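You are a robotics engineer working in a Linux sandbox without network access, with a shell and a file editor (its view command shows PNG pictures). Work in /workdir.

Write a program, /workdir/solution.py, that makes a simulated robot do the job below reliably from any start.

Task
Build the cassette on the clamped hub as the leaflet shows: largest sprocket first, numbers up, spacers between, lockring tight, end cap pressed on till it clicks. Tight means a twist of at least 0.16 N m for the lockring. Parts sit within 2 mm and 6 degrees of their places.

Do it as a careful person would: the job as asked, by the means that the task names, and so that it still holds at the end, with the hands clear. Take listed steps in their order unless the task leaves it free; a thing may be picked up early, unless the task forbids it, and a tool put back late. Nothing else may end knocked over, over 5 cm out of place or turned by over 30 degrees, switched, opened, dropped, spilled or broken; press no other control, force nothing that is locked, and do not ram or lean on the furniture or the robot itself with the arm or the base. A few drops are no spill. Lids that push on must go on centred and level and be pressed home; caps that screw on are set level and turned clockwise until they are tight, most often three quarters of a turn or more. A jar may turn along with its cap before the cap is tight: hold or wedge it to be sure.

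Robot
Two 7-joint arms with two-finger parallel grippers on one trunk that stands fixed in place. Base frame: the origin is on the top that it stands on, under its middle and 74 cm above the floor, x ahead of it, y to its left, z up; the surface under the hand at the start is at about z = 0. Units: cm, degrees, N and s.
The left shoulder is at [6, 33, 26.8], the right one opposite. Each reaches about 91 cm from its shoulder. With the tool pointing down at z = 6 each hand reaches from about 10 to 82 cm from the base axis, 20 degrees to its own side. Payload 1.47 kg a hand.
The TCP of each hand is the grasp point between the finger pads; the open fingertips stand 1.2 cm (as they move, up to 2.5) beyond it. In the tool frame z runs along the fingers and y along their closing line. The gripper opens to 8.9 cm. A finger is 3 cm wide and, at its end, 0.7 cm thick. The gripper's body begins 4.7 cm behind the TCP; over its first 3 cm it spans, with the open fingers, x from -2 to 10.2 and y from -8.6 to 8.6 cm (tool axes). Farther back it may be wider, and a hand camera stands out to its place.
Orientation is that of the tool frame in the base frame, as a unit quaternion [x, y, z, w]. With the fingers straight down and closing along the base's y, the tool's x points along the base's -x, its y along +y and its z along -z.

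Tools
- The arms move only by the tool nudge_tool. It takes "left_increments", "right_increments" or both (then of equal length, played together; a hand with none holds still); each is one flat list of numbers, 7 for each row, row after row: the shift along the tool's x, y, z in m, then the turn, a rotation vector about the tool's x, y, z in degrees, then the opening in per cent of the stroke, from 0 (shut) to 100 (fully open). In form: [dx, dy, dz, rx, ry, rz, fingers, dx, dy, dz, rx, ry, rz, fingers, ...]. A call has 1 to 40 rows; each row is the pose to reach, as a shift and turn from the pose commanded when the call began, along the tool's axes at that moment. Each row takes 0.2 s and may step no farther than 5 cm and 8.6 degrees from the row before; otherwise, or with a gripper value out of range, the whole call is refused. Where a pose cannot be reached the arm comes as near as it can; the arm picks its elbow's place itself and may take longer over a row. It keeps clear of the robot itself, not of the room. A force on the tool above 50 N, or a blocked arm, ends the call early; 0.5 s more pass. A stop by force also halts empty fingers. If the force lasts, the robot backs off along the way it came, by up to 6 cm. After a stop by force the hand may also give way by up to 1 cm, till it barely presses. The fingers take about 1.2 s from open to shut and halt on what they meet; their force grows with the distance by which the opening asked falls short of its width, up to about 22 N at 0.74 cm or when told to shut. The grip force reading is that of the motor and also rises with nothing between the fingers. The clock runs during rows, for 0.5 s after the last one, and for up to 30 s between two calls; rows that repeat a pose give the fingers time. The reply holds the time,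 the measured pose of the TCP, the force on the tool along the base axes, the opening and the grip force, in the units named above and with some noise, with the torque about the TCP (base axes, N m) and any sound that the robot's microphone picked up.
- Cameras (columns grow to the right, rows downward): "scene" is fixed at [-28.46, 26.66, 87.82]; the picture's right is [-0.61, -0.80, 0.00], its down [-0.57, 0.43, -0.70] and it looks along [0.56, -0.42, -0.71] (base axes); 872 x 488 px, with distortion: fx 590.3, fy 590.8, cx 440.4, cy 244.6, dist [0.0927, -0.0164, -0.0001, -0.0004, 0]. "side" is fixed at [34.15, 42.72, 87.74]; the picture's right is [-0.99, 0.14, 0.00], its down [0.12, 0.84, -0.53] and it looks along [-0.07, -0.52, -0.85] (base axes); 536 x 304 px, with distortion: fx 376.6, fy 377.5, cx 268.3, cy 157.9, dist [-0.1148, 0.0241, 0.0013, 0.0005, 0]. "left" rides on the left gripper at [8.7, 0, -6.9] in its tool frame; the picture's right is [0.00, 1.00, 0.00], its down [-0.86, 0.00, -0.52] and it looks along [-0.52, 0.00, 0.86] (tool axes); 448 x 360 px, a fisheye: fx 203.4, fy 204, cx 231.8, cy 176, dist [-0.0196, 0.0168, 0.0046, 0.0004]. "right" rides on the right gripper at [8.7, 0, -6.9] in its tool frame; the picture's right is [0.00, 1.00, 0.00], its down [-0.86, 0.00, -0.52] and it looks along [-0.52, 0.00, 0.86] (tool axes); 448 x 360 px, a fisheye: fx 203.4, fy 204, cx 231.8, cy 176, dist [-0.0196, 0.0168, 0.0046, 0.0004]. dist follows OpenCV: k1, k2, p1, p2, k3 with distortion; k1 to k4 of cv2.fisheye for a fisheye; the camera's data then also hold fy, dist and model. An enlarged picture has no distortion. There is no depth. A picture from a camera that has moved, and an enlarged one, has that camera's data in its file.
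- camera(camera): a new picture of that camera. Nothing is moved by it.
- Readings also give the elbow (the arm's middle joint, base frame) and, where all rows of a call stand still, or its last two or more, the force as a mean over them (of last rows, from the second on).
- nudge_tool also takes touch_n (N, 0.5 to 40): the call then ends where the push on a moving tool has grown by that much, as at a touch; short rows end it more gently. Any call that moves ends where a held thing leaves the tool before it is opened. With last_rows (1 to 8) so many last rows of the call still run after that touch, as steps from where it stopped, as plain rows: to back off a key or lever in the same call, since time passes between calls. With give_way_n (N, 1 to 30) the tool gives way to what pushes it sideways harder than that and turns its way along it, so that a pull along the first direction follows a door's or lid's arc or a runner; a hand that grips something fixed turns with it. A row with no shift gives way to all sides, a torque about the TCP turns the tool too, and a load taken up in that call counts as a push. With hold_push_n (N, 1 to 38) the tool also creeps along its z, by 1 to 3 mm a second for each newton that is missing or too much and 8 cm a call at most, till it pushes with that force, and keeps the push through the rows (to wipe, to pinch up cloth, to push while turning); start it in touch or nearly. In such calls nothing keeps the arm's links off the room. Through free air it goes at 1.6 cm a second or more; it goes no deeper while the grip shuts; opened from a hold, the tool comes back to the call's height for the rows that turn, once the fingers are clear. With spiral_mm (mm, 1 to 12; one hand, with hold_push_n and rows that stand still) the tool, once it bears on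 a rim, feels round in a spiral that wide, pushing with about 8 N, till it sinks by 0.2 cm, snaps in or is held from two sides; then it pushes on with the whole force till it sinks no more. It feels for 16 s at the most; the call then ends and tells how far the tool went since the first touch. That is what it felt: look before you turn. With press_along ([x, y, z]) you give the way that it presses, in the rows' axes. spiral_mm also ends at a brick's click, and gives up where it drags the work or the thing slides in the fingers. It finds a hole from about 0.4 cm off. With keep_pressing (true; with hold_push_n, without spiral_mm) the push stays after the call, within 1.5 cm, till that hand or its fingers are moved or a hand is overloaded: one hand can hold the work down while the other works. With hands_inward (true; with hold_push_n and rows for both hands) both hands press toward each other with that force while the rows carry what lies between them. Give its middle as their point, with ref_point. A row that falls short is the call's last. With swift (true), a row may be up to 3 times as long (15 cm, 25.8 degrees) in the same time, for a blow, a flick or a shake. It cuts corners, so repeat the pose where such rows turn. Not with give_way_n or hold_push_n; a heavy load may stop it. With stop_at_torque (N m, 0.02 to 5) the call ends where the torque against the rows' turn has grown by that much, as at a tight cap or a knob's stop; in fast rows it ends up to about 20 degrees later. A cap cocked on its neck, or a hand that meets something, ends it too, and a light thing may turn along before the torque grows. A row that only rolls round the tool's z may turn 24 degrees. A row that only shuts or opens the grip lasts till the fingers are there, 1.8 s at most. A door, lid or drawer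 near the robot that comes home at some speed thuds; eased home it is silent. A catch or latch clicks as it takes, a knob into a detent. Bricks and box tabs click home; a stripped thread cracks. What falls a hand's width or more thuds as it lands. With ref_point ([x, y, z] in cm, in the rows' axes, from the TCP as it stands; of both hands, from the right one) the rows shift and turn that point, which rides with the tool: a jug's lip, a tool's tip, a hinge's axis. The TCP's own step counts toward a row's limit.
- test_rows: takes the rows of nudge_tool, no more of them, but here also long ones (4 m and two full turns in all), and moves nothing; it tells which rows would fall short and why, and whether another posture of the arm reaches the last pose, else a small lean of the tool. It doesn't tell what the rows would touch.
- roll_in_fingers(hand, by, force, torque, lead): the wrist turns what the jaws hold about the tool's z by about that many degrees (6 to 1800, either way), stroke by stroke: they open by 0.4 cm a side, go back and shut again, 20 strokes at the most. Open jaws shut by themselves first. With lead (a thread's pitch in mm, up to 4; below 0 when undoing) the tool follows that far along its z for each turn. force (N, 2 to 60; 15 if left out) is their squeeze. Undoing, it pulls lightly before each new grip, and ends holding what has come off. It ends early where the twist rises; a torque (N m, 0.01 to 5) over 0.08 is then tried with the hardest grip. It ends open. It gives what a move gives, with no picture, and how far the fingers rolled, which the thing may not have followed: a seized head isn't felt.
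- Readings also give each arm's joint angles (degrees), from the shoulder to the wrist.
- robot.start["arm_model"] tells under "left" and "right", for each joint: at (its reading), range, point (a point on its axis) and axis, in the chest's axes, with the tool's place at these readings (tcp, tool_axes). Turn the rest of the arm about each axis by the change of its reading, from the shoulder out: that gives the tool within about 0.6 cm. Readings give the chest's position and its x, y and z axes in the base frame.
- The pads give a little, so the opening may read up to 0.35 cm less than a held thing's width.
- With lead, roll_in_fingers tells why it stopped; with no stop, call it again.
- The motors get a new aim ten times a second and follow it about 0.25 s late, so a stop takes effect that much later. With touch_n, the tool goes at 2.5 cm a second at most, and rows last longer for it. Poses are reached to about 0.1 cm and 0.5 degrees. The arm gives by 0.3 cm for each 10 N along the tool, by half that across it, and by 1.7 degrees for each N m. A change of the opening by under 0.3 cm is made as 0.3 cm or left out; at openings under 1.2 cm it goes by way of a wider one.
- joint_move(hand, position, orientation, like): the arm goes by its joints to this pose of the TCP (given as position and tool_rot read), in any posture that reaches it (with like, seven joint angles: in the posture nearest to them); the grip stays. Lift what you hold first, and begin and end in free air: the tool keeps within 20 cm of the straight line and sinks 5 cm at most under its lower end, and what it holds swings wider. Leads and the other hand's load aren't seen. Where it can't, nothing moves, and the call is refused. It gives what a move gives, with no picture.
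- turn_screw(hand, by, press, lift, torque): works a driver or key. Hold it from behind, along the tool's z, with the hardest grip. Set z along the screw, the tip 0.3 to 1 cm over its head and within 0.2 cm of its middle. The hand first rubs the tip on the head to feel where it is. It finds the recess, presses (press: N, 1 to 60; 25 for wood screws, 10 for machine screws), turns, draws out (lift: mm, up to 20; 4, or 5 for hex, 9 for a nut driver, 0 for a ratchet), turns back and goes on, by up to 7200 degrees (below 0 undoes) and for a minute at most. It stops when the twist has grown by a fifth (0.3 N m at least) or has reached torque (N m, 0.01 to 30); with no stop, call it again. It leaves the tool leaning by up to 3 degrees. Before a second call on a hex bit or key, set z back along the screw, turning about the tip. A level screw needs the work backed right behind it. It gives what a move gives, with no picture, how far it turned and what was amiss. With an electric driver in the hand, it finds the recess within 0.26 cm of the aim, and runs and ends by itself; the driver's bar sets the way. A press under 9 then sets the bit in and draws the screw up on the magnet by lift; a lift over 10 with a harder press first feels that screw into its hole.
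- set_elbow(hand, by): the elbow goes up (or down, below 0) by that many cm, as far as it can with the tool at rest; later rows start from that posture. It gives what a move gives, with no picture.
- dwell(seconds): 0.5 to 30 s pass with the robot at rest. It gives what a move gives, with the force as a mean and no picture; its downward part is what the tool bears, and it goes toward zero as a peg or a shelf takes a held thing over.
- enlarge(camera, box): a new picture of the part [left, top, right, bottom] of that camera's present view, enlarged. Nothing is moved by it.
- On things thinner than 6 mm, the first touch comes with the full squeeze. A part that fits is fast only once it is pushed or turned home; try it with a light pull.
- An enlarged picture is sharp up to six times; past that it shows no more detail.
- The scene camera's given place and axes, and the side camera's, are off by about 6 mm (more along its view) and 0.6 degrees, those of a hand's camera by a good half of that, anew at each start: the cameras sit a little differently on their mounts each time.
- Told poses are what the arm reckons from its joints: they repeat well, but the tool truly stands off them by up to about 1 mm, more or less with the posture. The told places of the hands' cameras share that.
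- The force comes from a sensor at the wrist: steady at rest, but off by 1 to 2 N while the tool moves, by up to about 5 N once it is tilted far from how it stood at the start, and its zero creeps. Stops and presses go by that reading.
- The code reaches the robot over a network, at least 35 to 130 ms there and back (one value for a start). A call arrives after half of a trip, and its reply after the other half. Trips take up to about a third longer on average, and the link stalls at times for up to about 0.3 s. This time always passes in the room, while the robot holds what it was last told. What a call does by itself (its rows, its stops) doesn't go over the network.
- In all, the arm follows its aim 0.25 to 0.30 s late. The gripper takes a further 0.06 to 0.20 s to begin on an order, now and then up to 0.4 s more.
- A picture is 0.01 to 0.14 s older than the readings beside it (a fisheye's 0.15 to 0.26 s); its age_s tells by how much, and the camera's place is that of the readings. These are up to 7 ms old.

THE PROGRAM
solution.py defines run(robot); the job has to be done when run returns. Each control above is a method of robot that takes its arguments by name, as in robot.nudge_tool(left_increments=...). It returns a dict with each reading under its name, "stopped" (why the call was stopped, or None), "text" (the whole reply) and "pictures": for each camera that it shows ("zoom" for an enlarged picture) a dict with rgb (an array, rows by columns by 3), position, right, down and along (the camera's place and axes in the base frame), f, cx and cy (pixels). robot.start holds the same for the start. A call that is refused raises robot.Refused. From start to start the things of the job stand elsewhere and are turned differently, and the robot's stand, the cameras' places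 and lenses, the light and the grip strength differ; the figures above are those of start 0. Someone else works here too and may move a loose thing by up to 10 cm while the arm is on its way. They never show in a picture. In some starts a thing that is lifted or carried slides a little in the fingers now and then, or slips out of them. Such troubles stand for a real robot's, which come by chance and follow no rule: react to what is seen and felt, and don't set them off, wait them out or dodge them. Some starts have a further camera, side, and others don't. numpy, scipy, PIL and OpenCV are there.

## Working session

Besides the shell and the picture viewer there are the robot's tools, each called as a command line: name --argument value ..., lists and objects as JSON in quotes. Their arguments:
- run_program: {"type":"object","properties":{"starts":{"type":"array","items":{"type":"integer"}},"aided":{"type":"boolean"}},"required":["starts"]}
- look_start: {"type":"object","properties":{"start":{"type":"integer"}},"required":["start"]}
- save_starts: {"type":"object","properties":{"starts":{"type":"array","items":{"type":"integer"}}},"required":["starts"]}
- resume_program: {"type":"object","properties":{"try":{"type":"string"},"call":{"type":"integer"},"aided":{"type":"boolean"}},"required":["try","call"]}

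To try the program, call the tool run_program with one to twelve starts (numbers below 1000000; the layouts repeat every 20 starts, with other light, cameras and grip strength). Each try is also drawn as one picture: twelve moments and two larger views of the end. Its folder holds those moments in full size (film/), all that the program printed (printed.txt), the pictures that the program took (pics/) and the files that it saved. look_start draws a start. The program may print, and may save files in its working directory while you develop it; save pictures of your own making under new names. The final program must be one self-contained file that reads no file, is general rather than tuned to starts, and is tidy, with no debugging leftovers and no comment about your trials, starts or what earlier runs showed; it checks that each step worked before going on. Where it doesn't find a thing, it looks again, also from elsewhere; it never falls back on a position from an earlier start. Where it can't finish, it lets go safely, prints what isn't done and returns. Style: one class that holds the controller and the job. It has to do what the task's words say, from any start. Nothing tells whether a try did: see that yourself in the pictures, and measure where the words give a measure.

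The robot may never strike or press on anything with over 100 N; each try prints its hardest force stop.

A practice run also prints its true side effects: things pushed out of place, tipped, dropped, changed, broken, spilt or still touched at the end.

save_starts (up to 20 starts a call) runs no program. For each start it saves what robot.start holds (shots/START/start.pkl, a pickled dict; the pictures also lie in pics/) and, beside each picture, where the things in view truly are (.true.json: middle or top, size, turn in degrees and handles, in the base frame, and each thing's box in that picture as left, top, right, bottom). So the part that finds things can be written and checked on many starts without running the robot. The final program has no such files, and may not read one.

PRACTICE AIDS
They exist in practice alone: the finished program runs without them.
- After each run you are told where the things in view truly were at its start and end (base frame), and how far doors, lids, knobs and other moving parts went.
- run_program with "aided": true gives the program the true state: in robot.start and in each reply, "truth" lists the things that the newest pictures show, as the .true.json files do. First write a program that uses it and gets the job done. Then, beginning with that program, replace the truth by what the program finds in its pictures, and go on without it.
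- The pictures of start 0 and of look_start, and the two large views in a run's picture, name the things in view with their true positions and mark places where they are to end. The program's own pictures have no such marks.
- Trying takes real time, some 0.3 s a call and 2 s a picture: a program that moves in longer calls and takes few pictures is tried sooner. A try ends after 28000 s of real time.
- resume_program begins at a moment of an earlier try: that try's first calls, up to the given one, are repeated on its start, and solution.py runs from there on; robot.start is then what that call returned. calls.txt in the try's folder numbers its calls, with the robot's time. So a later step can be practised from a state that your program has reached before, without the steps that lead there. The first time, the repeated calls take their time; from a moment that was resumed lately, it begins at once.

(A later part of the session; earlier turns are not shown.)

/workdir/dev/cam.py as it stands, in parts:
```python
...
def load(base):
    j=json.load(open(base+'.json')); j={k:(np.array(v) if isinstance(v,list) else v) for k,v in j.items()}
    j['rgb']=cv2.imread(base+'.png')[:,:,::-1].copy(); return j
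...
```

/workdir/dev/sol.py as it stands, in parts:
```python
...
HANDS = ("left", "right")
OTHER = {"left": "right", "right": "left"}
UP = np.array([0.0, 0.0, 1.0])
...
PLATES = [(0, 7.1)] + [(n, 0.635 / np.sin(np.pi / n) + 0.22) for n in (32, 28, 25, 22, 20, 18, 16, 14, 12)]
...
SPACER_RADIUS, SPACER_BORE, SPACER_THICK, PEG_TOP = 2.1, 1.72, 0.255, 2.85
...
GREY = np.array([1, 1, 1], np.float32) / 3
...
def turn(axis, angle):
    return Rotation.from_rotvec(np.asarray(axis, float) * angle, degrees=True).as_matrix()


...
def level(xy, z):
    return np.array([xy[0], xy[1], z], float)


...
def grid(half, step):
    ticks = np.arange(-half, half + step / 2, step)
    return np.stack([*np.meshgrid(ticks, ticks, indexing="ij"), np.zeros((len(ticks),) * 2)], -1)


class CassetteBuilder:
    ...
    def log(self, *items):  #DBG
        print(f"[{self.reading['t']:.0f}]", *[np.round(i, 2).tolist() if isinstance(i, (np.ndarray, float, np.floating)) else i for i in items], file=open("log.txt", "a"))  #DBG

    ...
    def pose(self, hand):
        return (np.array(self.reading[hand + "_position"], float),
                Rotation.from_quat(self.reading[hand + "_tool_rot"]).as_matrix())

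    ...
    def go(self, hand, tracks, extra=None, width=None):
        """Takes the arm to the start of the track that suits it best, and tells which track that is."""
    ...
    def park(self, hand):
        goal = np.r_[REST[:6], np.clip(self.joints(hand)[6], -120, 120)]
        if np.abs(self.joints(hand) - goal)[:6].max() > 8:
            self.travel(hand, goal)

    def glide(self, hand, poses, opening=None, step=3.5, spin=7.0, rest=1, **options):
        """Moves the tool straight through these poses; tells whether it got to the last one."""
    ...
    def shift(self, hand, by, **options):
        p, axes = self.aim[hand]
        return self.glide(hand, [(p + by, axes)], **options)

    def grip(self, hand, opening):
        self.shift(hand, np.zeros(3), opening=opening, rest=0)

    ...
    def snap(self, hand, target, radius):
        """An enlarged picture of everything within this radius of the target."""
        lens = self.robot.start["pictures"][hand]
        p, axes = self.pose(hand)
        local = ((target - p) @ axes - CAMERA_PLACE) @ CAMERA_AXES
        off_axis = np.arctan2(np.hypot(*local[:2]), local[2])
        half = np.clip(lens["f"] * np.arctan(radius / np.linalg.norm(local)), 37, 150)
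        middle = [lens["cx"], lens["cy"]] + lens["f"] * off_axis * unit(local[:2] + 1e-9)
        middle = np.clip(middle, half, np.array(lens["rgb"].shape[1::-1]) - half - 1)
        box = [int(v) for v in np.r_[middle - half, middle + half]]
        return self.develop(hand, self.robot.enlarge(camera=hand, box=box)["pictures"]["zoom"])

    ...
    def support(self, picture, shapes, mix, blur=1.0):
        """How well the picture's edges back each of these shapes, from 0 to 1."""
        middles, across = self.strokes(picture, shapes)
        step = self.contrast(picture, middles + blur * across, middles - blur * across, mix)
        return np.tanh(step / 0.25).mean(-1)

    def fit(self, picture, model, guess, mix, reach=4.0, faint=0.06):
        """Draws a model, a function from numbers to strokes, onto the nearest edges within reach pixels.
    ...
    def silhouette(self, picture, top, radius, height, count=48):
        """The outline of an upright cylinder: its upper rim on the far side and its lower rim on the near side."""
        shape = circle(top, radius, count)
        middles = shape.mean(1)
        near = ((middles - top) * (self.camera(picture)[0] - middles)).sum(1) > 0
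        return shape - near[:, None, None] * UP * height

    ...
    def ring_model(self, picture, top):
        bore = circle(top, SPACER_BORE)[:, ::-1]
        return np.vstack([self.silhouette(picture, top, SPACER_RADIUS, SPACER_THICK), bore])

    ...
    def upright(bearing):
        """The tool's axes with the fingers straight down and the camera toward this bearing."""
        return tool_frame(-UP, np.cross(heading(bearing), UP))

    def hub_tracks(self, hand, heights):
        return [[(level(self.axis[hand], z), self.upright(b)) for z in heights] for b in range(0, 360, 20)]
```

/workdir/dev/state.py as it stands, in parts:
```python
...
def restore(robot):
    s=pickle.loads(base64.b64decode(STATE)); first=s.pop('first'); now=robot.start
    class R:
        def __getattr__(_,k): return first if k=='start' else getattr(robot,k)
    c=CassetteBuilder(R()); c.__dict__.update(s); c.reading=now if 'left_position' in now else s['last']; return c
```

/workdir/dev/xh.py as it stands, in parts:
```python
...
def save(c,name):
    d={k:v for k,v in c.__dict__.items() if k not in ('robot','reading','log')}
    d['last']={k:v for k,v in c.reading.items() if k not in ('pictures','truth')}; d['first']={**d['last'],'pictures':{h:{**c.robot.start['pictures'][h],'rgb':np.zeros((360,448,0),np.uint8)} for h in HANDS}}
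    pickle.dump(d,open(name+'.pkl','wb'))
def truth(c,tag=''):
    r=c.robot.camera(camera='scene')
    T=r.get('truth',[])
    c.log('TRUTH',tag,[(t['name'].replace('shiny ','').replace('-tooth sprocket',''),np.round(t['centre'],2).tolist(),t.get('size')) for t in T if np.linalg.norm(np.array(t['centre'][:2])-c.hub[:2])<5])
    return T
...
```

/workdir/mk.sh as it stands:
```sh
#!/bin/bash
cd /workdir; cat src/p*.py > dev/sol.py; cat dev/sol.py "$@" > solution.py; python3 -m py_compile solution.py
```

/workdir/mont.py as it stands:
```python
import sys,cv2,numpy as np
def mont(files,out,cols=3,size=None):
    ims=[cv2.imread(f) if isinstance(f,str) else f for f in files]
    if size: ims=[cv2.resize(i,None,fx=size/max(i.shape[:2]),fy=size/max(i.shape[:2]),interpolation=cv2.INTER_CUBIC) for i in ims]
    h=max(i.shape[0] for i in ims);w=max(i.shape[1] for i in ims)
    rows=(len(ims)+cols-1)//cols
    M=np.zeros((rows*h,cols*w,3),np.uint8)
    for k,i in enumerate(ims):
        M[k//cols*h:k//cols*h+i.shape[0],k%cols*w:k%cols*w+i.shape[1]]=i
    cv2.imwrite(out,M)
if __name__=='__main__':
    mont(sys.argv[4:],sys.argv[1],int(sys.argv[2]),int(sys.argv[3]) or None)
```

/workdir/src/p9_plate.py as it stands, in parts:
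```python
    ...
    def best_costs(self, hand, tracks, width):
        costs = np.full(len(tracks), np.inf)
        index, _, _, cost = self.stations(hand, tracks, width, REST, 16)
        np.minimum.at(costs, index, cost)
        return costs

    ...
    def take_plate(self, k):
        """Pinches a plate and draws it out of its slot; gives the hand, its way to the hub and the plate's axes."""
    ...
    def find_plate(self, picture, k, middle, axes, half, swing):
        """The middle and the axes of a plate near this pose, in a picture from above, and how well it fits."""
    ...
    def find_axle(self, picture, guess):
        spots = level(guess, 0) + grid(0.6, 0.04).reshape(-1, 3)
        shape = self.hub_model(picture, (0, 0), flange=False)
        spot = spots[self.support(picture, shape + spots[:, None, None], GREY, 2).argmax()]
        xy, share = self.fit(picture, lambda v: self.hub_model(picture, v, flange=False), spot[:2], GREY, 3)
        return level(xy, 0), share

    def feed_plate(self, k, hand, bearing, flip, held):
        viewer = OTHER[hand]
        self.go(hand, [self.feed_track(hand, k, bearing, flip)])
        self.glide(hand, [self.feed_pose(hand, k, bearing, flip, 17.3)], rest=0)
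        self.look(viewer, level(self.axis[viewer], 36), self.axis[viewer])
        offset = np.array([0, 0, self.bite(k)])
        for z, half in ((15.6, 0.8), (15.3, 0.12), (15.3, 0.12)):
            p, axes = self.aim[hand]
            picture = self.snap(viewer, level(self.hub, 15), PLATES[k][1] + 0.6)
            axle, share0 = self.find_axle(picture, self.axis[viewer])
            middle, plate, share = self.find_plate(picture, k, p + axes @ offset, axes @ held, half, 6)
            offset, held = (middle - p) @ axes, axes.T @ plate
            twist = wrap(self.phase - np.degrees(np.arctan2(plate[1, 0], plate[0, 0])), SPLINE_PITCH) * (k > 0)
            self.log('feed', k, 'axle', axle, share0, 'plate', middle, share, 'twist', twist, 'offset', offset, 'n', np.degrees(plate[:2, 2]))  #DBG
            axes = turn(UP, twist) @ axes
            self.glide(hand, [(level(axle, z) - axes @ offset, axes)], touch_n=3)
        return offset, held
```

resume_program --try "016_start0" --call 86 --aided true

```text
start 0: the program ran to its end; ended at 120 s after 18 calls; force stops 0; side effects: cog is still touched; picture: runs/017_start0/film.png
truly, at the start (base frame, cm): spoke guard middle [35.2, -34.0, 7.7], turned -90.0 degrees; shiny thirty-two-tooth sprocket middle [37.6, 15.8, 7.3], turned -90.0 degrees; sprocket spacer middle [12.4, 4.3, 2.7], turned -90.0 degrees; shiny twenty-eight-tooth sprocket middle [30.3, -34.0, 6.5], turned -90.0 degrees; sprocket spacer middle [11.9, -20.6, 2.7], turned -93.0 degrees; shiny twenty-five-tooth sprocket middle [27.9, 15.8, 5.9], turned -90.0 degrees; sprocket spacer middle [18.8, 4.2, 2.7], turned -90.0 degrees; shiny twenty-two-tooth sprocket middle [32.7, 15.8, 5.3], turned -90.0 degrees; sprocket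 spacer middle [18.3, -20.9, 2.7], turned -93.0 degrees; shiny twenty-tooth sprocket middle [20.6, -34.0, 4.9], turned -90.0 degrees; sprocket spacer middle [25.2, 4.2, 2.7], turned -90.0 degrees; shiny eighteen-tooth sprocket middle [23.1, 15.7, 4.5], turned -90.0 degrees; sprocket spacer middle [24.7, -21.2, 2.7], turned -93.0 degrees; shiny sixteen-tooth sprocket middle [25.4, -34.0, 4.1], turned -90.0 degrees; sprocket spacer middle [31.6, 4.2, 2.7], turned -90.0 degrees; shiny fourteen-tooth sprocket middle [18.2, 15.7, 3.7], turned -90.0 degrees
truly, at the end (base frame, cm): spoke guard middle [25.8, -9.0, 10.4], turned -50.0 degrees; shiny thirty-two-tooth sprocket middle [25.8, -9.0, 10.9], turned -10.0 degrees; sprocket spacer middle [12.4, 4.3, 2.7], turned -90.0 degrees; shiny twenty-eight-tooth sprocket middle [30.3, -34.0, 6.5], turned -90.0 degrees; sprocket spacer middle [11.9, -20.6, 2.7], turned -93.0 degrees; shiny twenty-five-tooth sprocket middle [27.9, 15.8, 5.9], turned -90.0 degrees; sprocket spacer middle [18.8, 4.2, 2.7], turned -90.0 degrees; shiny twenty-two-tooth sprocket middle [32.7, 15.8, 5.3], turned -90.0 degrees; sprocket spacer middle [18.3, -20.9, 2.7], turned -93.0 degrees; shiny twenty-tooth sprocket middle [20.7, -34.0, 4.9], turned -90.0 degrees; sprocket spacer middle [25.2, 4.2, 2.7], turned -90.0 degrees; shiny eighteen-tooth sprocket middle [23.1, 15.7, 4.5], turned -90.0 degrees; sprocket spacer middle [24.7, -21.2, 2.7], turned -93.0 degrees; shiny sixteen-tooth sprocket middle [25.4, -34.0, 4.1], turned -90.0 degrees; sprocket spacer middle [31.6, 4.2, 2.7], turned -90.0 degrees; shiny fourteen-tooth sprocket middle [18.2, 15.7, 3.7], turned -90.0 degrees
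```

View /workdir/v/a.png

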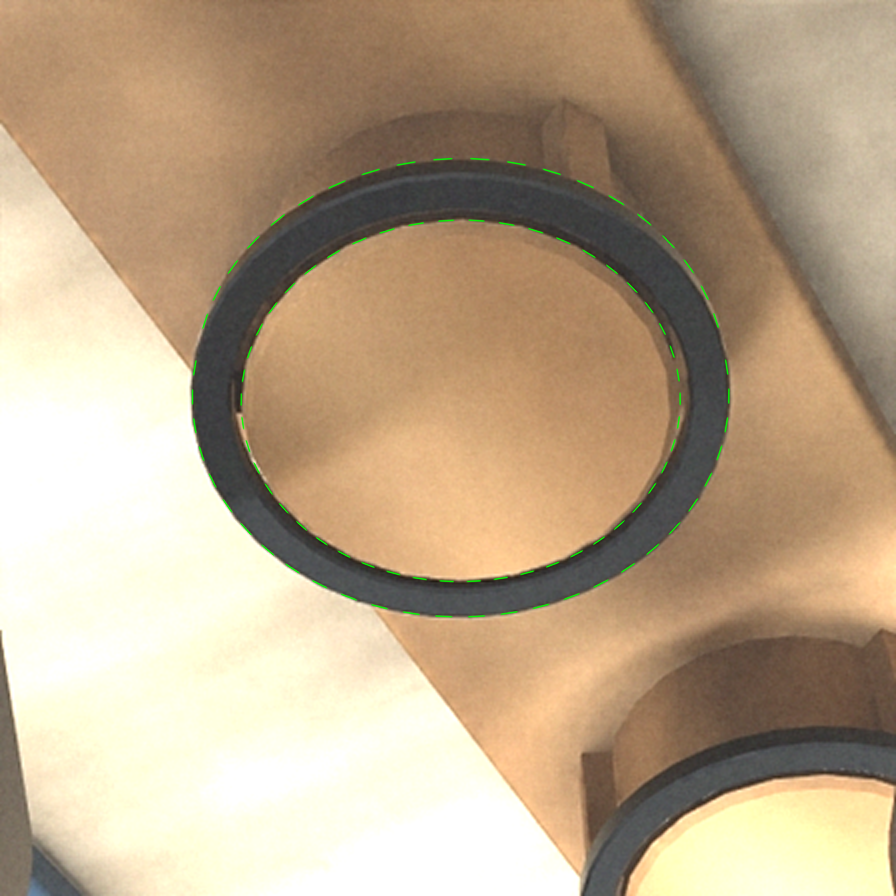

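```bash
cd /workdir; cut -c1-200 runs/017_start0/log.txt | grep -v '] jm'; python3 mont.py v/a.png 3 600 $(ls runs/017_start0/pics/*zoom.png | tail -5|head -3)
```

```text
[108] glide right [25.55, -46.69, 44.29] err [0.02, 0.07, -0.01] 0.35 w 4.39 F [0.4, -0.1, -0.4]  []
[112] glide right [25.77, -8.97, 22.0] err [-0.03, -0.03, -0.04] 0.24 w 4.39 F [0.3, 0.1, -0.4]  []
[113] glide right [25.77, -8.97, 17.5] err [-0.0, -0.05, -0.01] 0.24 w 4.39 F [0.4, 0.1, -0.2]  []
[116] glide right [25.77, -8.97, 13.04] err [0.05, -0.01, 0.3] 0.24 w 4.36 F [0.0, -0.5, 0.4] stopped in row 13 (right hand): the force on the tool changed by as mu []
[116] tips 10.98
[116] TRUTH  [('spoke guard', [25.8, -9.0, 10.4], [14.2, 14.2, 0.2]), ('thirty-two', [25.8, -9.0, 10.9], [13.4, 13.4, 0.2])]
[118] glide right [25.77, -8.97, 13.04] err [0.1, 0.0, 0.3] 0.24 w 4.39 F [0.1, -0.7, 0.4] stopped in row 2 (right hand): the force on the tool changed by as muc []
[118] tips 10.98
[118] TRUTH  [('spoke guard', [25.8, -9.0, 10.4], [14.2, 14.2, 0.2]), ('thirty-two', [25.8, -9.0, 10.9], [13.4, 13.4, 0.2])]
[119] glide right [25.77, -8.97, 13.04] err [0.09, 0.02, 0.31] 0.19 w 4.36 F [0.1, -0.5, 0.4] stopped in row 2 (right hand): the force on the tool changed by as muc []
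[119] tips 10.99
[119] TRUTH  [('spoke guard', [25.8, -9.0, 10.4], [14.2, 14.2, 0.2]), ('thirty-two', [25.8, -9.0, 10.9], [13.4, 13.4, 0.2])]
[120] glide right [25.77, -8.97, 13.04] err [0.12, 0.05, 0.3] 0.24 w 4.39 F [0.2, -0.2, 0.4] stopped in row 2 (right hand): the force on the tool changed by as muc []
[120] tips 10.98
[120] TRUTH  [('spoke guard', [25.8, -9.0, 10.4], [14.2, 14.2, 0.2]), ('thirty-two', [25.8, -9.0, 10.9], [13.4, 13.4, 0.2])]
```

View /workdir/v/a.png

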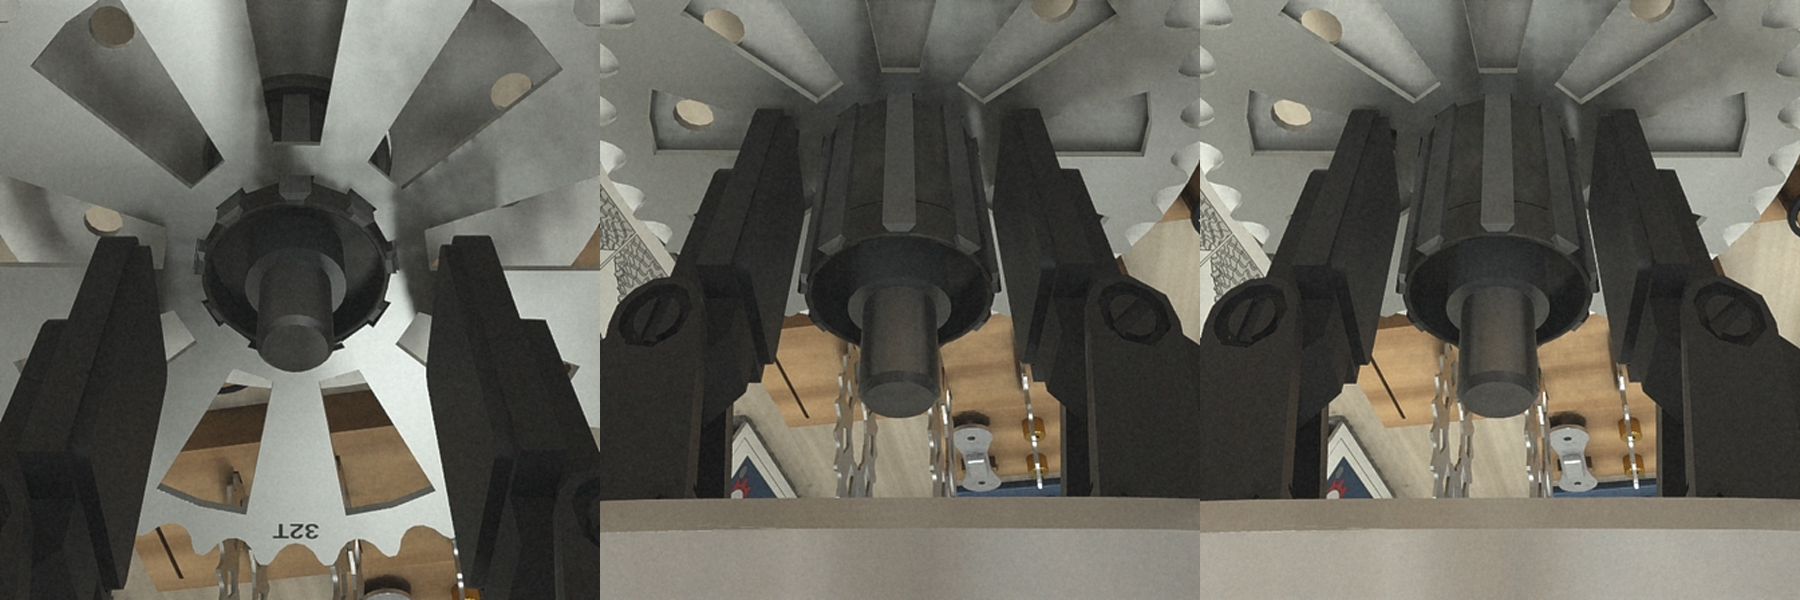

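```bash
cd /workdir; python3 - <<'E'
s=open('src/p9_plate.py').read()
s=s.replace("            p, axes = self.aim[hand]\n            picture = self.snap(viewer","            p, axes = self.pose(hand)\n            picture = self.snap(viewer")
s=s.replace("for z, half in ((15.6, 0.8), (15.3, 0.12), (15.3, 0.12)):","for z, half in ((15.7, 0.8), (15.3, 0.18)):")
open('src/p9_plate.py','w').write(s)
E
cat > dev/x3.py <<'E'
def spacer(c,k,SP):
    best=[]
    for h in HANDS:
        T=[[(level(s,z),c.upright(b)) for z in (11,8,4.9)] for s in SP for b in range(0,360,30)]
        co=c.best_costs(h,T,5.6); i=int(co.argmin()); best.append((co[i]+c.best_costs(h,c.hub_tracks(h,(22,17,13.3)),5).min(),h,i//12))
    c.log('spacer opts',best)
    _,h,i=min(best); s=SP.pop(i); c.park(OTHER[h]); c.grip(h,5.8)
    T=[[(level(s,z),c.upright(b)) for z in (11,8,4.9)] for b in range(0,360,30)]
    t=T[c.go(h,T)]; c.glide(h,t[1:2]); p=c.snap(h,level(s,2.85),3.2)
    spots=level(s,2.85)+grid(1.2,.06).reshape(-1,3); g=spots[c.support(p,c.ring_model(p,np.zeros(3)+spots.mean(0))-spots.mean(0)+spots[:,None,None],GREY,3).argmax()]
    f,sh=c.fit(p,lambda v:c.silhouette(p,v,SPACER_RADIUS,SPACER_THICK),g,GREY,8); c.log('spacer',s,g,f,sh)
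    R=t[0][1]; c.glide(h,[(level(g,6),R),(level(g,2.5+2.38),R)],touch_n=4); c.grip(h,3.6); c.shift(h,UP*4,step=1)
    def ring(): p,R=c.aim[h]; return p+R[:,2]*(2.38-.35)
    p=c.snap(h,ring(),3); v,sh=c.fit(p,lambda v:c.ring_model(p,v),ring(),GREY,10); off=(v-c.pose(h)[0])@c.pose(h)[1]; c.log('in hand',off,sh)
    off=np.array([0,0,2.03])
    c.load[h]=np.array([[0,0,2.2,2.3]])
    T=c.hub_tracks(h,(22,17,13.3)); t=T[c.go(h,T)]; R=t[0][1]
    c.glide(h,[(level(c.axis[h],17.0)-R@off,R)]); c.snap(h,level(c.hub,15.3),3.5); c.snap(h,level(c.hub,c.seat(k)),PLATES[k][1]+.5); c.log('pose',*c.pose(h))
    c.glide(h,[(level(c.axis[h],15.4)-R@off,R)],touch_n=3); c.snap(h,level(c.hub,15),3.5); truth(c,'sp hover')
    seat=c.seat(k)+.09
    c.glide(h,[(level(c.aim[h][0],seat+2.38-.5),R)],touch_n=8,step=.4); c.log('tips',c.pose(h)[0][2]-2.38,'expect',seat)
    c.grip(h,5.0); c.load[h]=np.zeros((0,4)); c.glide(h,[(level(c.aim[h][0],19),R)]); c.snap(h,level(c.hub,13),5); truth(c,'sp done'); c.shift(h,UP*3)
def onhub(c,v,k,A):
    p=c.snap(v,level(c.hub,c.seat(k)),PLATES[k][1]+1.2); ax,_=c.find_axle(p,c.axis[v])
    m,A,sh=max((c.find_plate(p,k,level(ax,z),A,.3,6) for z in np.linspace(c.seat(k),14.7,4)),key=lambda f:f[2])
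    c.log('seated?',m-ax,c.seat(k),np.degrees(A[:2,2]),np.degrees(np.arctan2(A[1,0],A[0,0])),sh); return m,A,sh
def plate(c,k):
    hand,*a=c.take_plate(k); off,held=c.feed_plate(k,hand,*a); v=OTHER[hand]
    truth(c,'hover'); p,R=c.aim[hand]
    c.glide(hand,[(level(p,13.5-(R@off)[2]),R)],step=.3,touch_n=7); truth(c,'low'); c.snap(v,level(c.hub,14),PLATES[k][1]+.6)
    c.grip(hand,0.7)
    c.shift(hand,-5*c.aim[hand][1][:,2],step=1); truth(c,'away')
    A=R@held; A=turn(UP,np.degrees(np.arctan2(A[1,0],A[0,0])))
    m,A,sh=onhub(c,v,k,A)
    c.load[hand]=np.zeros((0,4)); c.stacked+=1; c.shift(hand,UP*5)
    if abs(m[2]-c.seat(k))>.2 or A[2,2]<np.cos(.04):
        c.park(hand); c.grip(v,3.9); T=c.hub_tracks(v,(22,17.5,13.3)); t=T[c.go(v,T)]; c.glide(v,t[1:2])
        c.glide(v,[(level(c.axis[v],c.seat(k)+.09+2.4-.3),t[0][1])],touch_n=6,step=.4); c.log('PRESS tips',c.pose(v)[0][2]-2.4,c.seat(k)+.09); truth(c); c.glide(v,t[:1])
    c.park(v)
def run(robot):
    c=restore(robot); SP=c.SP; c.aim={h:c.pose(h) for h in HANDS}; c.glide('right',[(c.aim['right'][0]+UP*9,c.aim['right'][1])])
    spacer(c,1,SP)
    for k in range(2,10):
        plate(c,k); c.SP=SP; c.shift('left',np.zeros(3)); save(c,f'plate{k}'); c.log('SAVED plate',k)
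        if 0<k<9: spacer(c,k,SP); save(c,f'spacer{k}'); c.log('SAVED spacer',k)
E
./mk.sh dev/true.py dev/xh.py dev/state.py dev/x3.py; cat runs/017_start0/calls.txt | tail -14 | head -5
```

```text
91 112.9 s nudge_tool
92 113.0 s enlarge
93 116.3 s nudge_tool
94 116.4 s camera
95 116.5 s enlarge
```

resume_program --try "017_start0" --call 93 --aided true

```text
start 0: the program crashed; ended at 667 s after 469 calls; force stops 0; side effects: none; picture: runs/018_start0/film.png
truly, at the start (base frame, cm): spoke guard middle [35.2, -34.0, 7.7], turned -90.0 degrees; shiny thirty-two-tooth sprocket middle [37.6, 15.8, 7.3], turned -90.0 degrees; sprocket spacer middle [12.4, 4.3, 2.7], turned -90.0 degrees; shiny twenty-eight-tooth sprocket middle [30.3, -34.0, 6.5], turned -90.0 degrees; sprocket spacer middle [11.9, -20.6, 2.7], turned -93.0 degrees; shiny twenty-five-tooth sprocket middle [27.9, 15.8, 5.9], turned -90.0 degrees; sprocket spacer middle [18.8, 4.2, 2.7], turned -90.0 degrees; shiny twenty-two-tooth sprocket middle [32.7, 15.8, 5.3], turned -90.0 degrees; sprocket spacer middle [18.3, -20.9, 2.7], turned -93.0 degrees; shiny twenty-tooth sprocket middle [20.6, -34.0, 4.9], turned -90.0 degrees; sprocket spacer middle [25.2, 4.2, 2.7], turned -90.0 degrees; shiny eighteen-tooth sprocket middle [23.1, 15.7, 4.5], turned -90.0 degrees; sprocket spacer middle [24.7, -21.2, 2.7], turned -93.0 degrees; shiny sixteen-tooth sprocket middle [25.4, -34.0, 4.1], turned -90.0 degrees; sprocket spacer middle [31.6, 4.2, 2.7], turned -90.0 degrees; shiny fourteen-tooth sprocket middle [18.2, 15.7, 3.7], turned -90.0 degrees
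truly, at the end (base frame, cm): spoke guard middle [25.8, -9.0, 10.4], turned -50.0 degrees; shiny thirty-two-tooth sprocket middle [25.8, -9.0, 10.9], turned -10.0 degrees; sprocket spacer middle [25.5, -9.2, 13.9], turned -102.0 degrees; shiny twenty-eight-tooth sprocket middle [25.8, -9.0, 11.3], turned -50.0 degrees; sprocket spacer middle [25.7, -8.9, 16.0], turned -53.0 degrees; shiny twenty-five-tooth sprocket middle [26.3, -8.3, 14.8], turned -20.0 degrees; sprocket spacer middle [25.8, -9.0, 11.1], turned -80.0 degrees; shiny twenty-two-tooth sprocket middle [32.6, 15.6, 5.3], turned -90.0 degrees; sprocket spacer middle [26.0, -7.8, 15.2], turned -34.0 degrees; shiny twenty-tooth sprocket middle [24.6, 7.9, 2.8], turned 23.0 degrees; sprocket spacer middle [33.1, -0.5, 0.1], turned 60.0 degrees; shiny eighteen-tooth sprocket middle [25.0, -8.3, 15.7], turned -27.0 degrees; sprocket spacer middle [25.5, -8.5, 15.5], turned -72.0 degrees; shiny sixteen-tooth sprocket middle [29.7, 0.0, 1.6], turned 11.0 degrees; sprocket spacer middle [25.9, -8.7, 14.6], turned -103.0 degrees; shiny fourteen-tooth sprocket middle [18.2, 15.9, 3.6], turned -90.0 degrees
Traceback (most recent call last):
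  File "solution.py", line 824, in run
    plate(c,k); c.SP=SP; c.shift('left',np.zeros(3)); save(c,f'plate{k}'); c.log('SAVED plate',k)
    ~~~~~^^^^^
  File "solution.py", line 808, in plate
    hand,*a=c.take_plate(k); off,held=c.feed_plate(k,hand,*a); v=OTHER[hand]
            ~~~~~~~~~~~~^^^
  File "solution.py", line 685, in take_plate
    self.go(hand, [track])
    ~~~~~~~^^^^^^^^^^^^^^^
  File "solution.py", line 374, in go
    raise RuntimeError(f"the {hand} arm cannot get to its work")
RuntimeError: the left arm cannot get to its work
```

```bash
cd /workdir; cat > lg.sh <<'E'
#!/bin/bash
# compact log of a run: lg.sh dir [from-regex] [lines]
sed -n "/${2:-.}/,\$p" runs/$1/log.txt | grep -v '] jm' | awk '!/glide/ || /stopped|sound|reach/' | sed -E "s/np.float64//g; s/, \[[0-9.]+, [0-9.]+, 0\.[23]\]\)/)/g; s/stopped in row ([0-9]+) .*/STOP\1/; s/sprocket //g" | cut -c1-${4:-210} | head -${3:-70}
E
chmod +x lg.sh; ./lg.sh 018_start0 . 62
```

```text
[118] spacer opts [((83.05898990238799), 'left', 2), ((83.06025852304776), 'right', 0)]
[127] spacer [18.8, 4.2, 2.7] [18.8, 4.32, 2.85] [18.95, 4.23, 2.63] 0.83
[133] in hand [-0.02, 0.07, 2.01] 0.32
[138] pose [25.88, -8.91, 19.03] [[-0.94, 0.34, 0.0], [0.34, 0.94, 0.0], [-0.0, 0.0, -1.0]]
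[140] TRUTH sp hover [('spoke guard', [25.8, -9.0, 10.4]), ('thirty-two', [25.8, -9.0, 10.9]), ('spacer', [26.0, -8.9, 15.3])]
[141] glide left [25.91, -8.95, 12.86] err [-0.01, -0.07, 3.36] 0.17 w 4.18 F [-0.5, -1.0, 0.9] STOP5
[141] tips 13.84 expect 10.98
[144] TRUTH sp done [('spoke guard', [25.8, -9.0, 10.4]), ('thirty-two', [25.8, -9.0, 10.9]), ('spacer', [26.0, -9.0, 14.1])]
[145] holds 2 [(75, 'left', 30, -1, 70), (75, 'left', 30, 1, 70), (103, 'right', 20, -1, -60), (104, 'right', -20, 1, -60), (104, 'right', -20, -1, -60)]
[168] feed 2 axle [25.8, -8.96, 0.0] 1.0 plate [25.37, -8.94, 17.31] 0.75 twist 2.55 offset [0.51, -0.0, 6.75] n [-2.99, -8.14]
[170] feed 2 axle [25.8, -8.97, 0.0] 1.0 plate [25.83, -8.94, 15.68] 0.75 twist -0.08 offset [0.49, 0.0, 6.74] n [-2.27, -8.42]
[171] TRUTH hover [('spoke guard', [25.8, -9.0, 10.4]), ('thirty-two', [25.8, -9.0, 10.9]), ('twenty-eight', [25.8, -9.0, 15.3]), ('spacer', [26.0, -9.0, 14.1])]
[173] TRUTH low [('spoke guard', [25.8, -9.0, 10.4]), ('thirty-two', [25.8, -9.0, 10.9]), ('twenty-eight', [25.8, -9.0, 13.5]), ('spacer', [25.8, -9.0, 11.1])]
[177] TRUTH away [('spoke guard', [25.8, -9.0, 10.4]), ('thirty-two', [25.8, -9.0, 10.9]), ('twenty-eight', [25.8, -9.0, 12.6]), ('spacer', [25.8, -9.0, 11.1])]
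[177] seated? [-0.0, 0.0, 12.57] 11.32 [-3.55, -12.05] -140.46 0.74
[189] glide right [25.77, -8.97, 13.52] err [0.05, -0.03, 0.26] 0.28 w 3.92 F [0.0, -0.3, 0.4] STOP11
[189] PRESS tips 11.38 11.42
[189] TRUTH  [('spoke guard', [25.8, -9.0, 10.4]), ('thirty-two', [25.8, -9.0, 10.9]), ('twenty-eight', [25.8, -9.0, 11.3]), ('spacer', [25.8, -9.0, 11.1])]
[194] SAVED plate 2
[194] spacer opts [((102.48393395535368), 'left', 0), ((83.06004036044911), 'right', 0)]
[204] spacer [12.4, 4.3, 2.7] [12.4, 4.3, 2.85] [12.3, 4.28, 2.73] 0.85
[210] in hand [0.0, -0.03, 2.02] 0.19
[216] pose [25.72, -8.96, 19.04] [[0.77, -0.64, -0.0], [-0.64, -0.77, 0.0], [-0.0, 0.0, -1.0]]
[217] TRUTH sp hover [('spoke guard', [25.8, -9.0, 10.4]), ('thirty-two', [25.8, -9.0, 10.9]), ('spacer', [25.7, -8.8, 15.3]), ('twenty-eight', [25.8, -9.0, 11.3]), ('spacer', [25.8, -9.0, 11.1])]
[219] glide right [25.77, -8.97, 13.3] err [-0.0, 0.03, 2.94] 0.17 w 4.18 F [-0.3, -0.2, -0.5] STOP5
[219] tips 13.86 expect 11.42
[222] TRUTH sp done [('spoke guard', [25.8, -9.0, 10.4]), ('thirty-two', [25.8, -9.0, 10.9]), ('spacer', [25.7, -8.8, 14.1]), ('twenty-eight', [25.8, -9.0, 11.3]), ('spacer', [25.8, -9.0, 11.1])]
[223] SAVED spacer 2
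[223] holds 3 [(35, 'left', -10, 1, 70), (41, 'right', 10, 1, -70), (41, 'right', 10, -1, -70), (49, 'right', 0, -1, -80), (58, 'right', 0, 1, -80)]
[237] glide left [27.9, 14.64, 20.32] err [-0.04, 0.01, -0.82] 0.15 w 0.0 F [-0.8, -0.5, 0.6] STOP6
[246] feed 3 axle [25.77, -8.98, 0.0] 1.0 plate [25.71, -8.87, 17.11] 0.17 twist 0.39 offset [-0.2, -0.14, 6.55] n [-4.55, -7.98]
[247] feed 3 axle [25.77, -8.97, 0.0] 1.0 plate [25.79, -8.93, 15.65] 0.18 twist -0.84 offset [-0.22, -0.18, 6.41] n [-10.0, -5.2]
[248] TRUTH hover [('spoke guard', [25.8, -9.0, 10.4]), ('thirty-two', [25.8, -9.0, 10.9]), ('spacer', [25.7, -8.8, 14.1]), ('twenty-eight', [25.8, -9.0, 11.3]), ('spacer', [25.8, -9.0, 11.1])]
[251] TRUTH low [('spoke guard', [25.8, -9.0, 10.4]), ('thirty-two', [25.8, -9.0, 10.9]), ('spacer', [25.7, -8.8, 14.1]), ('twenty-eight', [25.8, -9.0, 11.3]), ('spacer', [25.8, -9.0, 11.1])]
[254] TRUTH away [('spoke guard', [25.8, -9.0, 10.4]), ('thirty-two', [25.8, -9.0, 10.9]), ('spacer', [25.7, -8.8, 14.1]), ('twenty-eight', [25.8, -9.0, 11.3]), ('spacer', [25.8, -9.0, 11.1])]
[254] seated? [-0.03, 0.05, 14.37] 11.76 [0.24, -0.16] -100.05 0.36
[265] glide right [25.77, -8.97, 13.95] err [-0.11, 0.0, 1.18] 0.47 w 3.92 F [-2.6, -0.3, 0.1] STOP8
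[265] PRESS tips 12.73 11.85
[265] TRUTH  [('spoke guard', [25.8, -9.0, 10.4]), ('thirty-two', [25.8, -9.0, 10.9]), ('spacer', [25.2, -9.0, 14.3]), ('twenty-eight', [25.8, -9.0, 11.3]), ('spacer', [25.8, -9.0, 11.1])]
[270] SAVED plate 3
[270] spacer opts [((85.13884507005135), 'left', 4), ((85.13863618678252), 'right', 4)]
[279] spacer [31.6, 4.2, 2.7] [31.54, 4.2, 2.85] [31.5, 4.18, 2.76] 0.81
[285] in hand [-0.02, -0.07, 2.07] 0.3
[290] pose [25.81, -8.93, 19.04] [[0.94, 0.34, -0.0], [0.34, -0.94, -0.0], [-0.0, -0.0, -1.0]]
[292] TRUTH sp hover [('spoke guard', [25.8, -9.0, 10.4]), ('thirty-two', [25.8, -9.0, 10.9]), ('spacer', [25.2, -9.0, 14.1]), ('twenty-eight', [25.8, -9.0, 11.3]), ('spacer', [25.8, -9.0, 11.1]), ('spacer', [2
[293] glide right [25.77, -8.97, 13.73] err [0.12, 0.04, 3.18] 0.32 w 4.18 F [2.3, 0.6, -1.3] STOP4
[293] tips 14.53 expect 11.85
[296] TRUTH sp done [('spoke guard', [25.8, -9.0, 10.4]), ('thirty-two', [25.8, -9.0, 10.9]), ('spacer', [24.8, -9.2, 14.2]), ('twenty-eight', [25.8, -9.0, 11.3]), ('spacer', [25.8, -9.0, 11.1]), ('spacer', [25
[297] SAVED spacer 3
[297] holds 4 [(38, 'left', 0, -1, 80), (38, 'left', 0, 1, 80), (39, 'right', 0, -1, -80), (57, 'left', -10, -1, 70), (57, 'left', -10, 1, 70)]
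[319] feed 4 axle [25.79, -8.97, 0.0] 0.75 plate [25.65, -8.05, 17.47] 0.4 twist -4.83 offset [0.41, -0.05, 5.08] n [-2.2, -7.97]
[321] feed 4 axle [25.79, -8.97, 0.0] 0.83 plate [25.78, -8.99, 15.72] 0.4 twist 0.08 offset [0.43, -0.08, 5.05] n [-1.52, -8.41]
[322] TRUTH hover [('spoke guard', [25.8, -9.0, 10.4]), ('thirty-two', [25.8, -9.0, 10.9]), ('spacer', [24.7, -9.3, 14.7]), ('twenty-eight', [25.8, -9.0, 11.3]), ('twenty-five', [25.8, -9.0, 15.3]), ('spacer', 
[324] glide left [27.49, -4.23, 14.14] err [-0.01, -0.08, 1.68] 0.71 w 0.14 F [-1.0, -2.5, 0.2] STOP3
[324] TRUTH low [('spoke guard', [25.8, -9.0, 10.4]), ('thirty-two', [25.8, -9.0, 10.9]), ('spacer', [24.8, -9.4, 14.6]), ('twenty-eight', [25.8, -9.0, 11.3]), ('twenty-five', [25.8, -9.1, 15.2]), ('spacer', [2
[327] TRUTH away [('spoke guard', [25.8, -9.0, 10.4]), ('thirty-two', [25.8, -9.0, 10.9]), ('spacer', [24.8, -9.4, 14.4]), ('twenty-eight', [25.8, -9.0, 11.3]), ('twenty-five', [25.7, -9.0, 15.1]), ('spacer', [
[327] seated? [-0.07, -0.05, 15.18] 12.2 [-10.58, -4.98] -100.04 0.41
[337] glide right [25.77, -8.97, 14.38] err [0.05, 0.08, 3.24] 0.25 w 3.89 F [0.6, 0.2, 0.4] STOP3
[337] PRESS tips 15.23 12.28
[337] TRUTH  [('spoke guard', [25.8, -9.0, 10.4]), ('thirty-two', [25.8, -9.0, 10.9]), ('spacer', [24.8, -9.4, 14.4]), ('twenty-eight', [25.8, -9.0, 11.3]), ('twenty-five', [25.7, -9.1, 15.1]), ('spacer', [25.8
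[341] SAVED plate 4
[341] spacer opts [((131.19977806943166), 'left', 4), ((131.19977806943115), 'right', 4)]
```

```bash
cd /workdir; sed -n '/holds 3/,/feed 3/p' runs/018_start0/log.txt | cut -c1-220; grep -n 'w 0.0 ' runs/018_start0/log.txt | grep stopped | cut -c1-200; ls runs/018_start0/pics | grep png | head -40 | tr '\n' ' '; python3 mont.py v/a.png 4 480 $(ls runs/018_start0/pics/*zoom.png | sed -n '2,5p;12,15p')
```

```text
[223] holds 3 [(35, 'left', -10, 1, 70), (41, 'right', 10, 1, -70), (41, 'right', 10, -1, -70), (49, 'right', 0, -1, -80), (58, 'right', 0, 1, -80)]
[225] jm right [25.55, -46.69, 44.29] [-35.0, -40.0, 0.0, 115.0, 0.0, 105.0, 81.9] dq 0.3 None
[226] glide left [25.55, 46.69, 44.29] err [-0.02, -0.04, -0.02] 0.23 w 1.84 F [-0.4, -0.3, 0.1]  []
[231] jm left [27.9, 13.94, 19.26] [22.02, -29.94, 22.22, 148.05, 3.46, 66.81, -50.68] dq 1.58 None
[231] glide left [27.9, 13.94, 19.26] err [0.03, -0.03, -0.01] 0.35 w 1.84 F [-0.6, -0.5, 0.4]  []
[232] glide left [27.9, 14.11, 15.27] err [0.0, 0.01, -0.02] 0.44 w 1.84 F [-1.1, 0.1, 0.3]  []
[234] glide left [27.9, 14.64, 12.32] err [-0.01, -0.04, -0.01] 0.28 w 1.84 F [-0.6, -0.5, 0.2]  []
[236] glide left [27.9, 14.64, 12.32] err [-0.01, -0.04, -0.01] 0.28 w 0.14 F [-1.0, -0.3, 0.5]  []
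[237] glide left [27.9, 14.64, 20.32] err [-0.04, 0.01, -0.82] 0.15 w 0.0 F [-0.8, -0.5, 0.6] stopped in row 6 (left hand): the held thing left the tool; the comman []
[239] jm left [25.58, -1.94, 36.14] [19.75, -30.58, 19.7, 128.38, 41.47, 74.17, -59.62] dq 0.35 None
[241] jm left [28.12, -2.88, 20.91] [17.47, -0.58, 7.66, 149.61, 90.29, 80.58, -58.69] dq 0.83 None
[242] glide left [28.12, -2.88, 20.91] err [-0.02, -0.01, 0.02] 0.15 w 0.0 F [-1.3, -2.2, -1.8]  []
[242] glide left [28.12, -2.88, 18.21] err [0.05, -0.02, 0.05] 0.19 w 0.0 F [-1.5, -1.7, -2.0]  []
[245] jm right [23.84, -5.62, 25.59] [-9.34, -45.09, 66.25, 127.69, 10.49, 84.14, 103.31] dq 0.09 None
[246] glide right [23.84, -5.62, 25.59] err [0.0, -0.01, 0.04] 0.21 w 4.97 F [-0.4, 0.8, -1.8]  []
[246] feed 3 axle [25.77, -8.98, 0.0] 1.0 plate [25.71, -8.87, 17.11] 0.17 twist 0.39 offset [-0.2, -0.14, 6.55] n [-4.55, -7.98]
97:[237] glide left [27.9, 14.64, 20.32] err [-0.04, 0.01, -0.82] 0.15 w 0.0 F [-0.8, -0.5, 0.6] stopped in row 6 (left hand): the held thing left the tool; the comman []
290:[455] glide left [23.1, 14.79, 17.53] err [0.01, -0.02, -0.5] 0.18 w 0.0 F [-0.7, -0.3, 0.1] stopped in row 6 (left hand): the held thing left the tool; the comman []
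302:[468] glide left [27.21, -4.1, 13.88] err [0.12, 0.06, 0.55] 0.13 w 0.0 F [-0.5, -0.9, -1.1] stopped in row 7 (left hand): the force on the tool changed by as much []
122_zoom.png 127_zoom.png 133_zoom.png 134_zoom.png 136_zoom.png 137_scene.png 141_zoom.png 142_scene.png 159_zoom.png 162_zoom.png 164_scene.png 166_scene.png 167_zoom.png 170_scene.png 171_zoom.png 180_scene.png 190_zoom.png 194_zoom.png 200_zoom.png 201_zoom.png 203_zoom.png 204_scene.png 208_zoom.png 209_scene.png 226_zoom.png 229_zoom.png 231_scene.png 233_scene.png 234_zoom.png 237_scene.png 238_zoom.png 246_scene.png 255_zoom.png 260_zoom.png 265_zoom.png 266_zoom.png 268_zoom.png 269_scene.png 273_zoom.png 274_scene.png 
```

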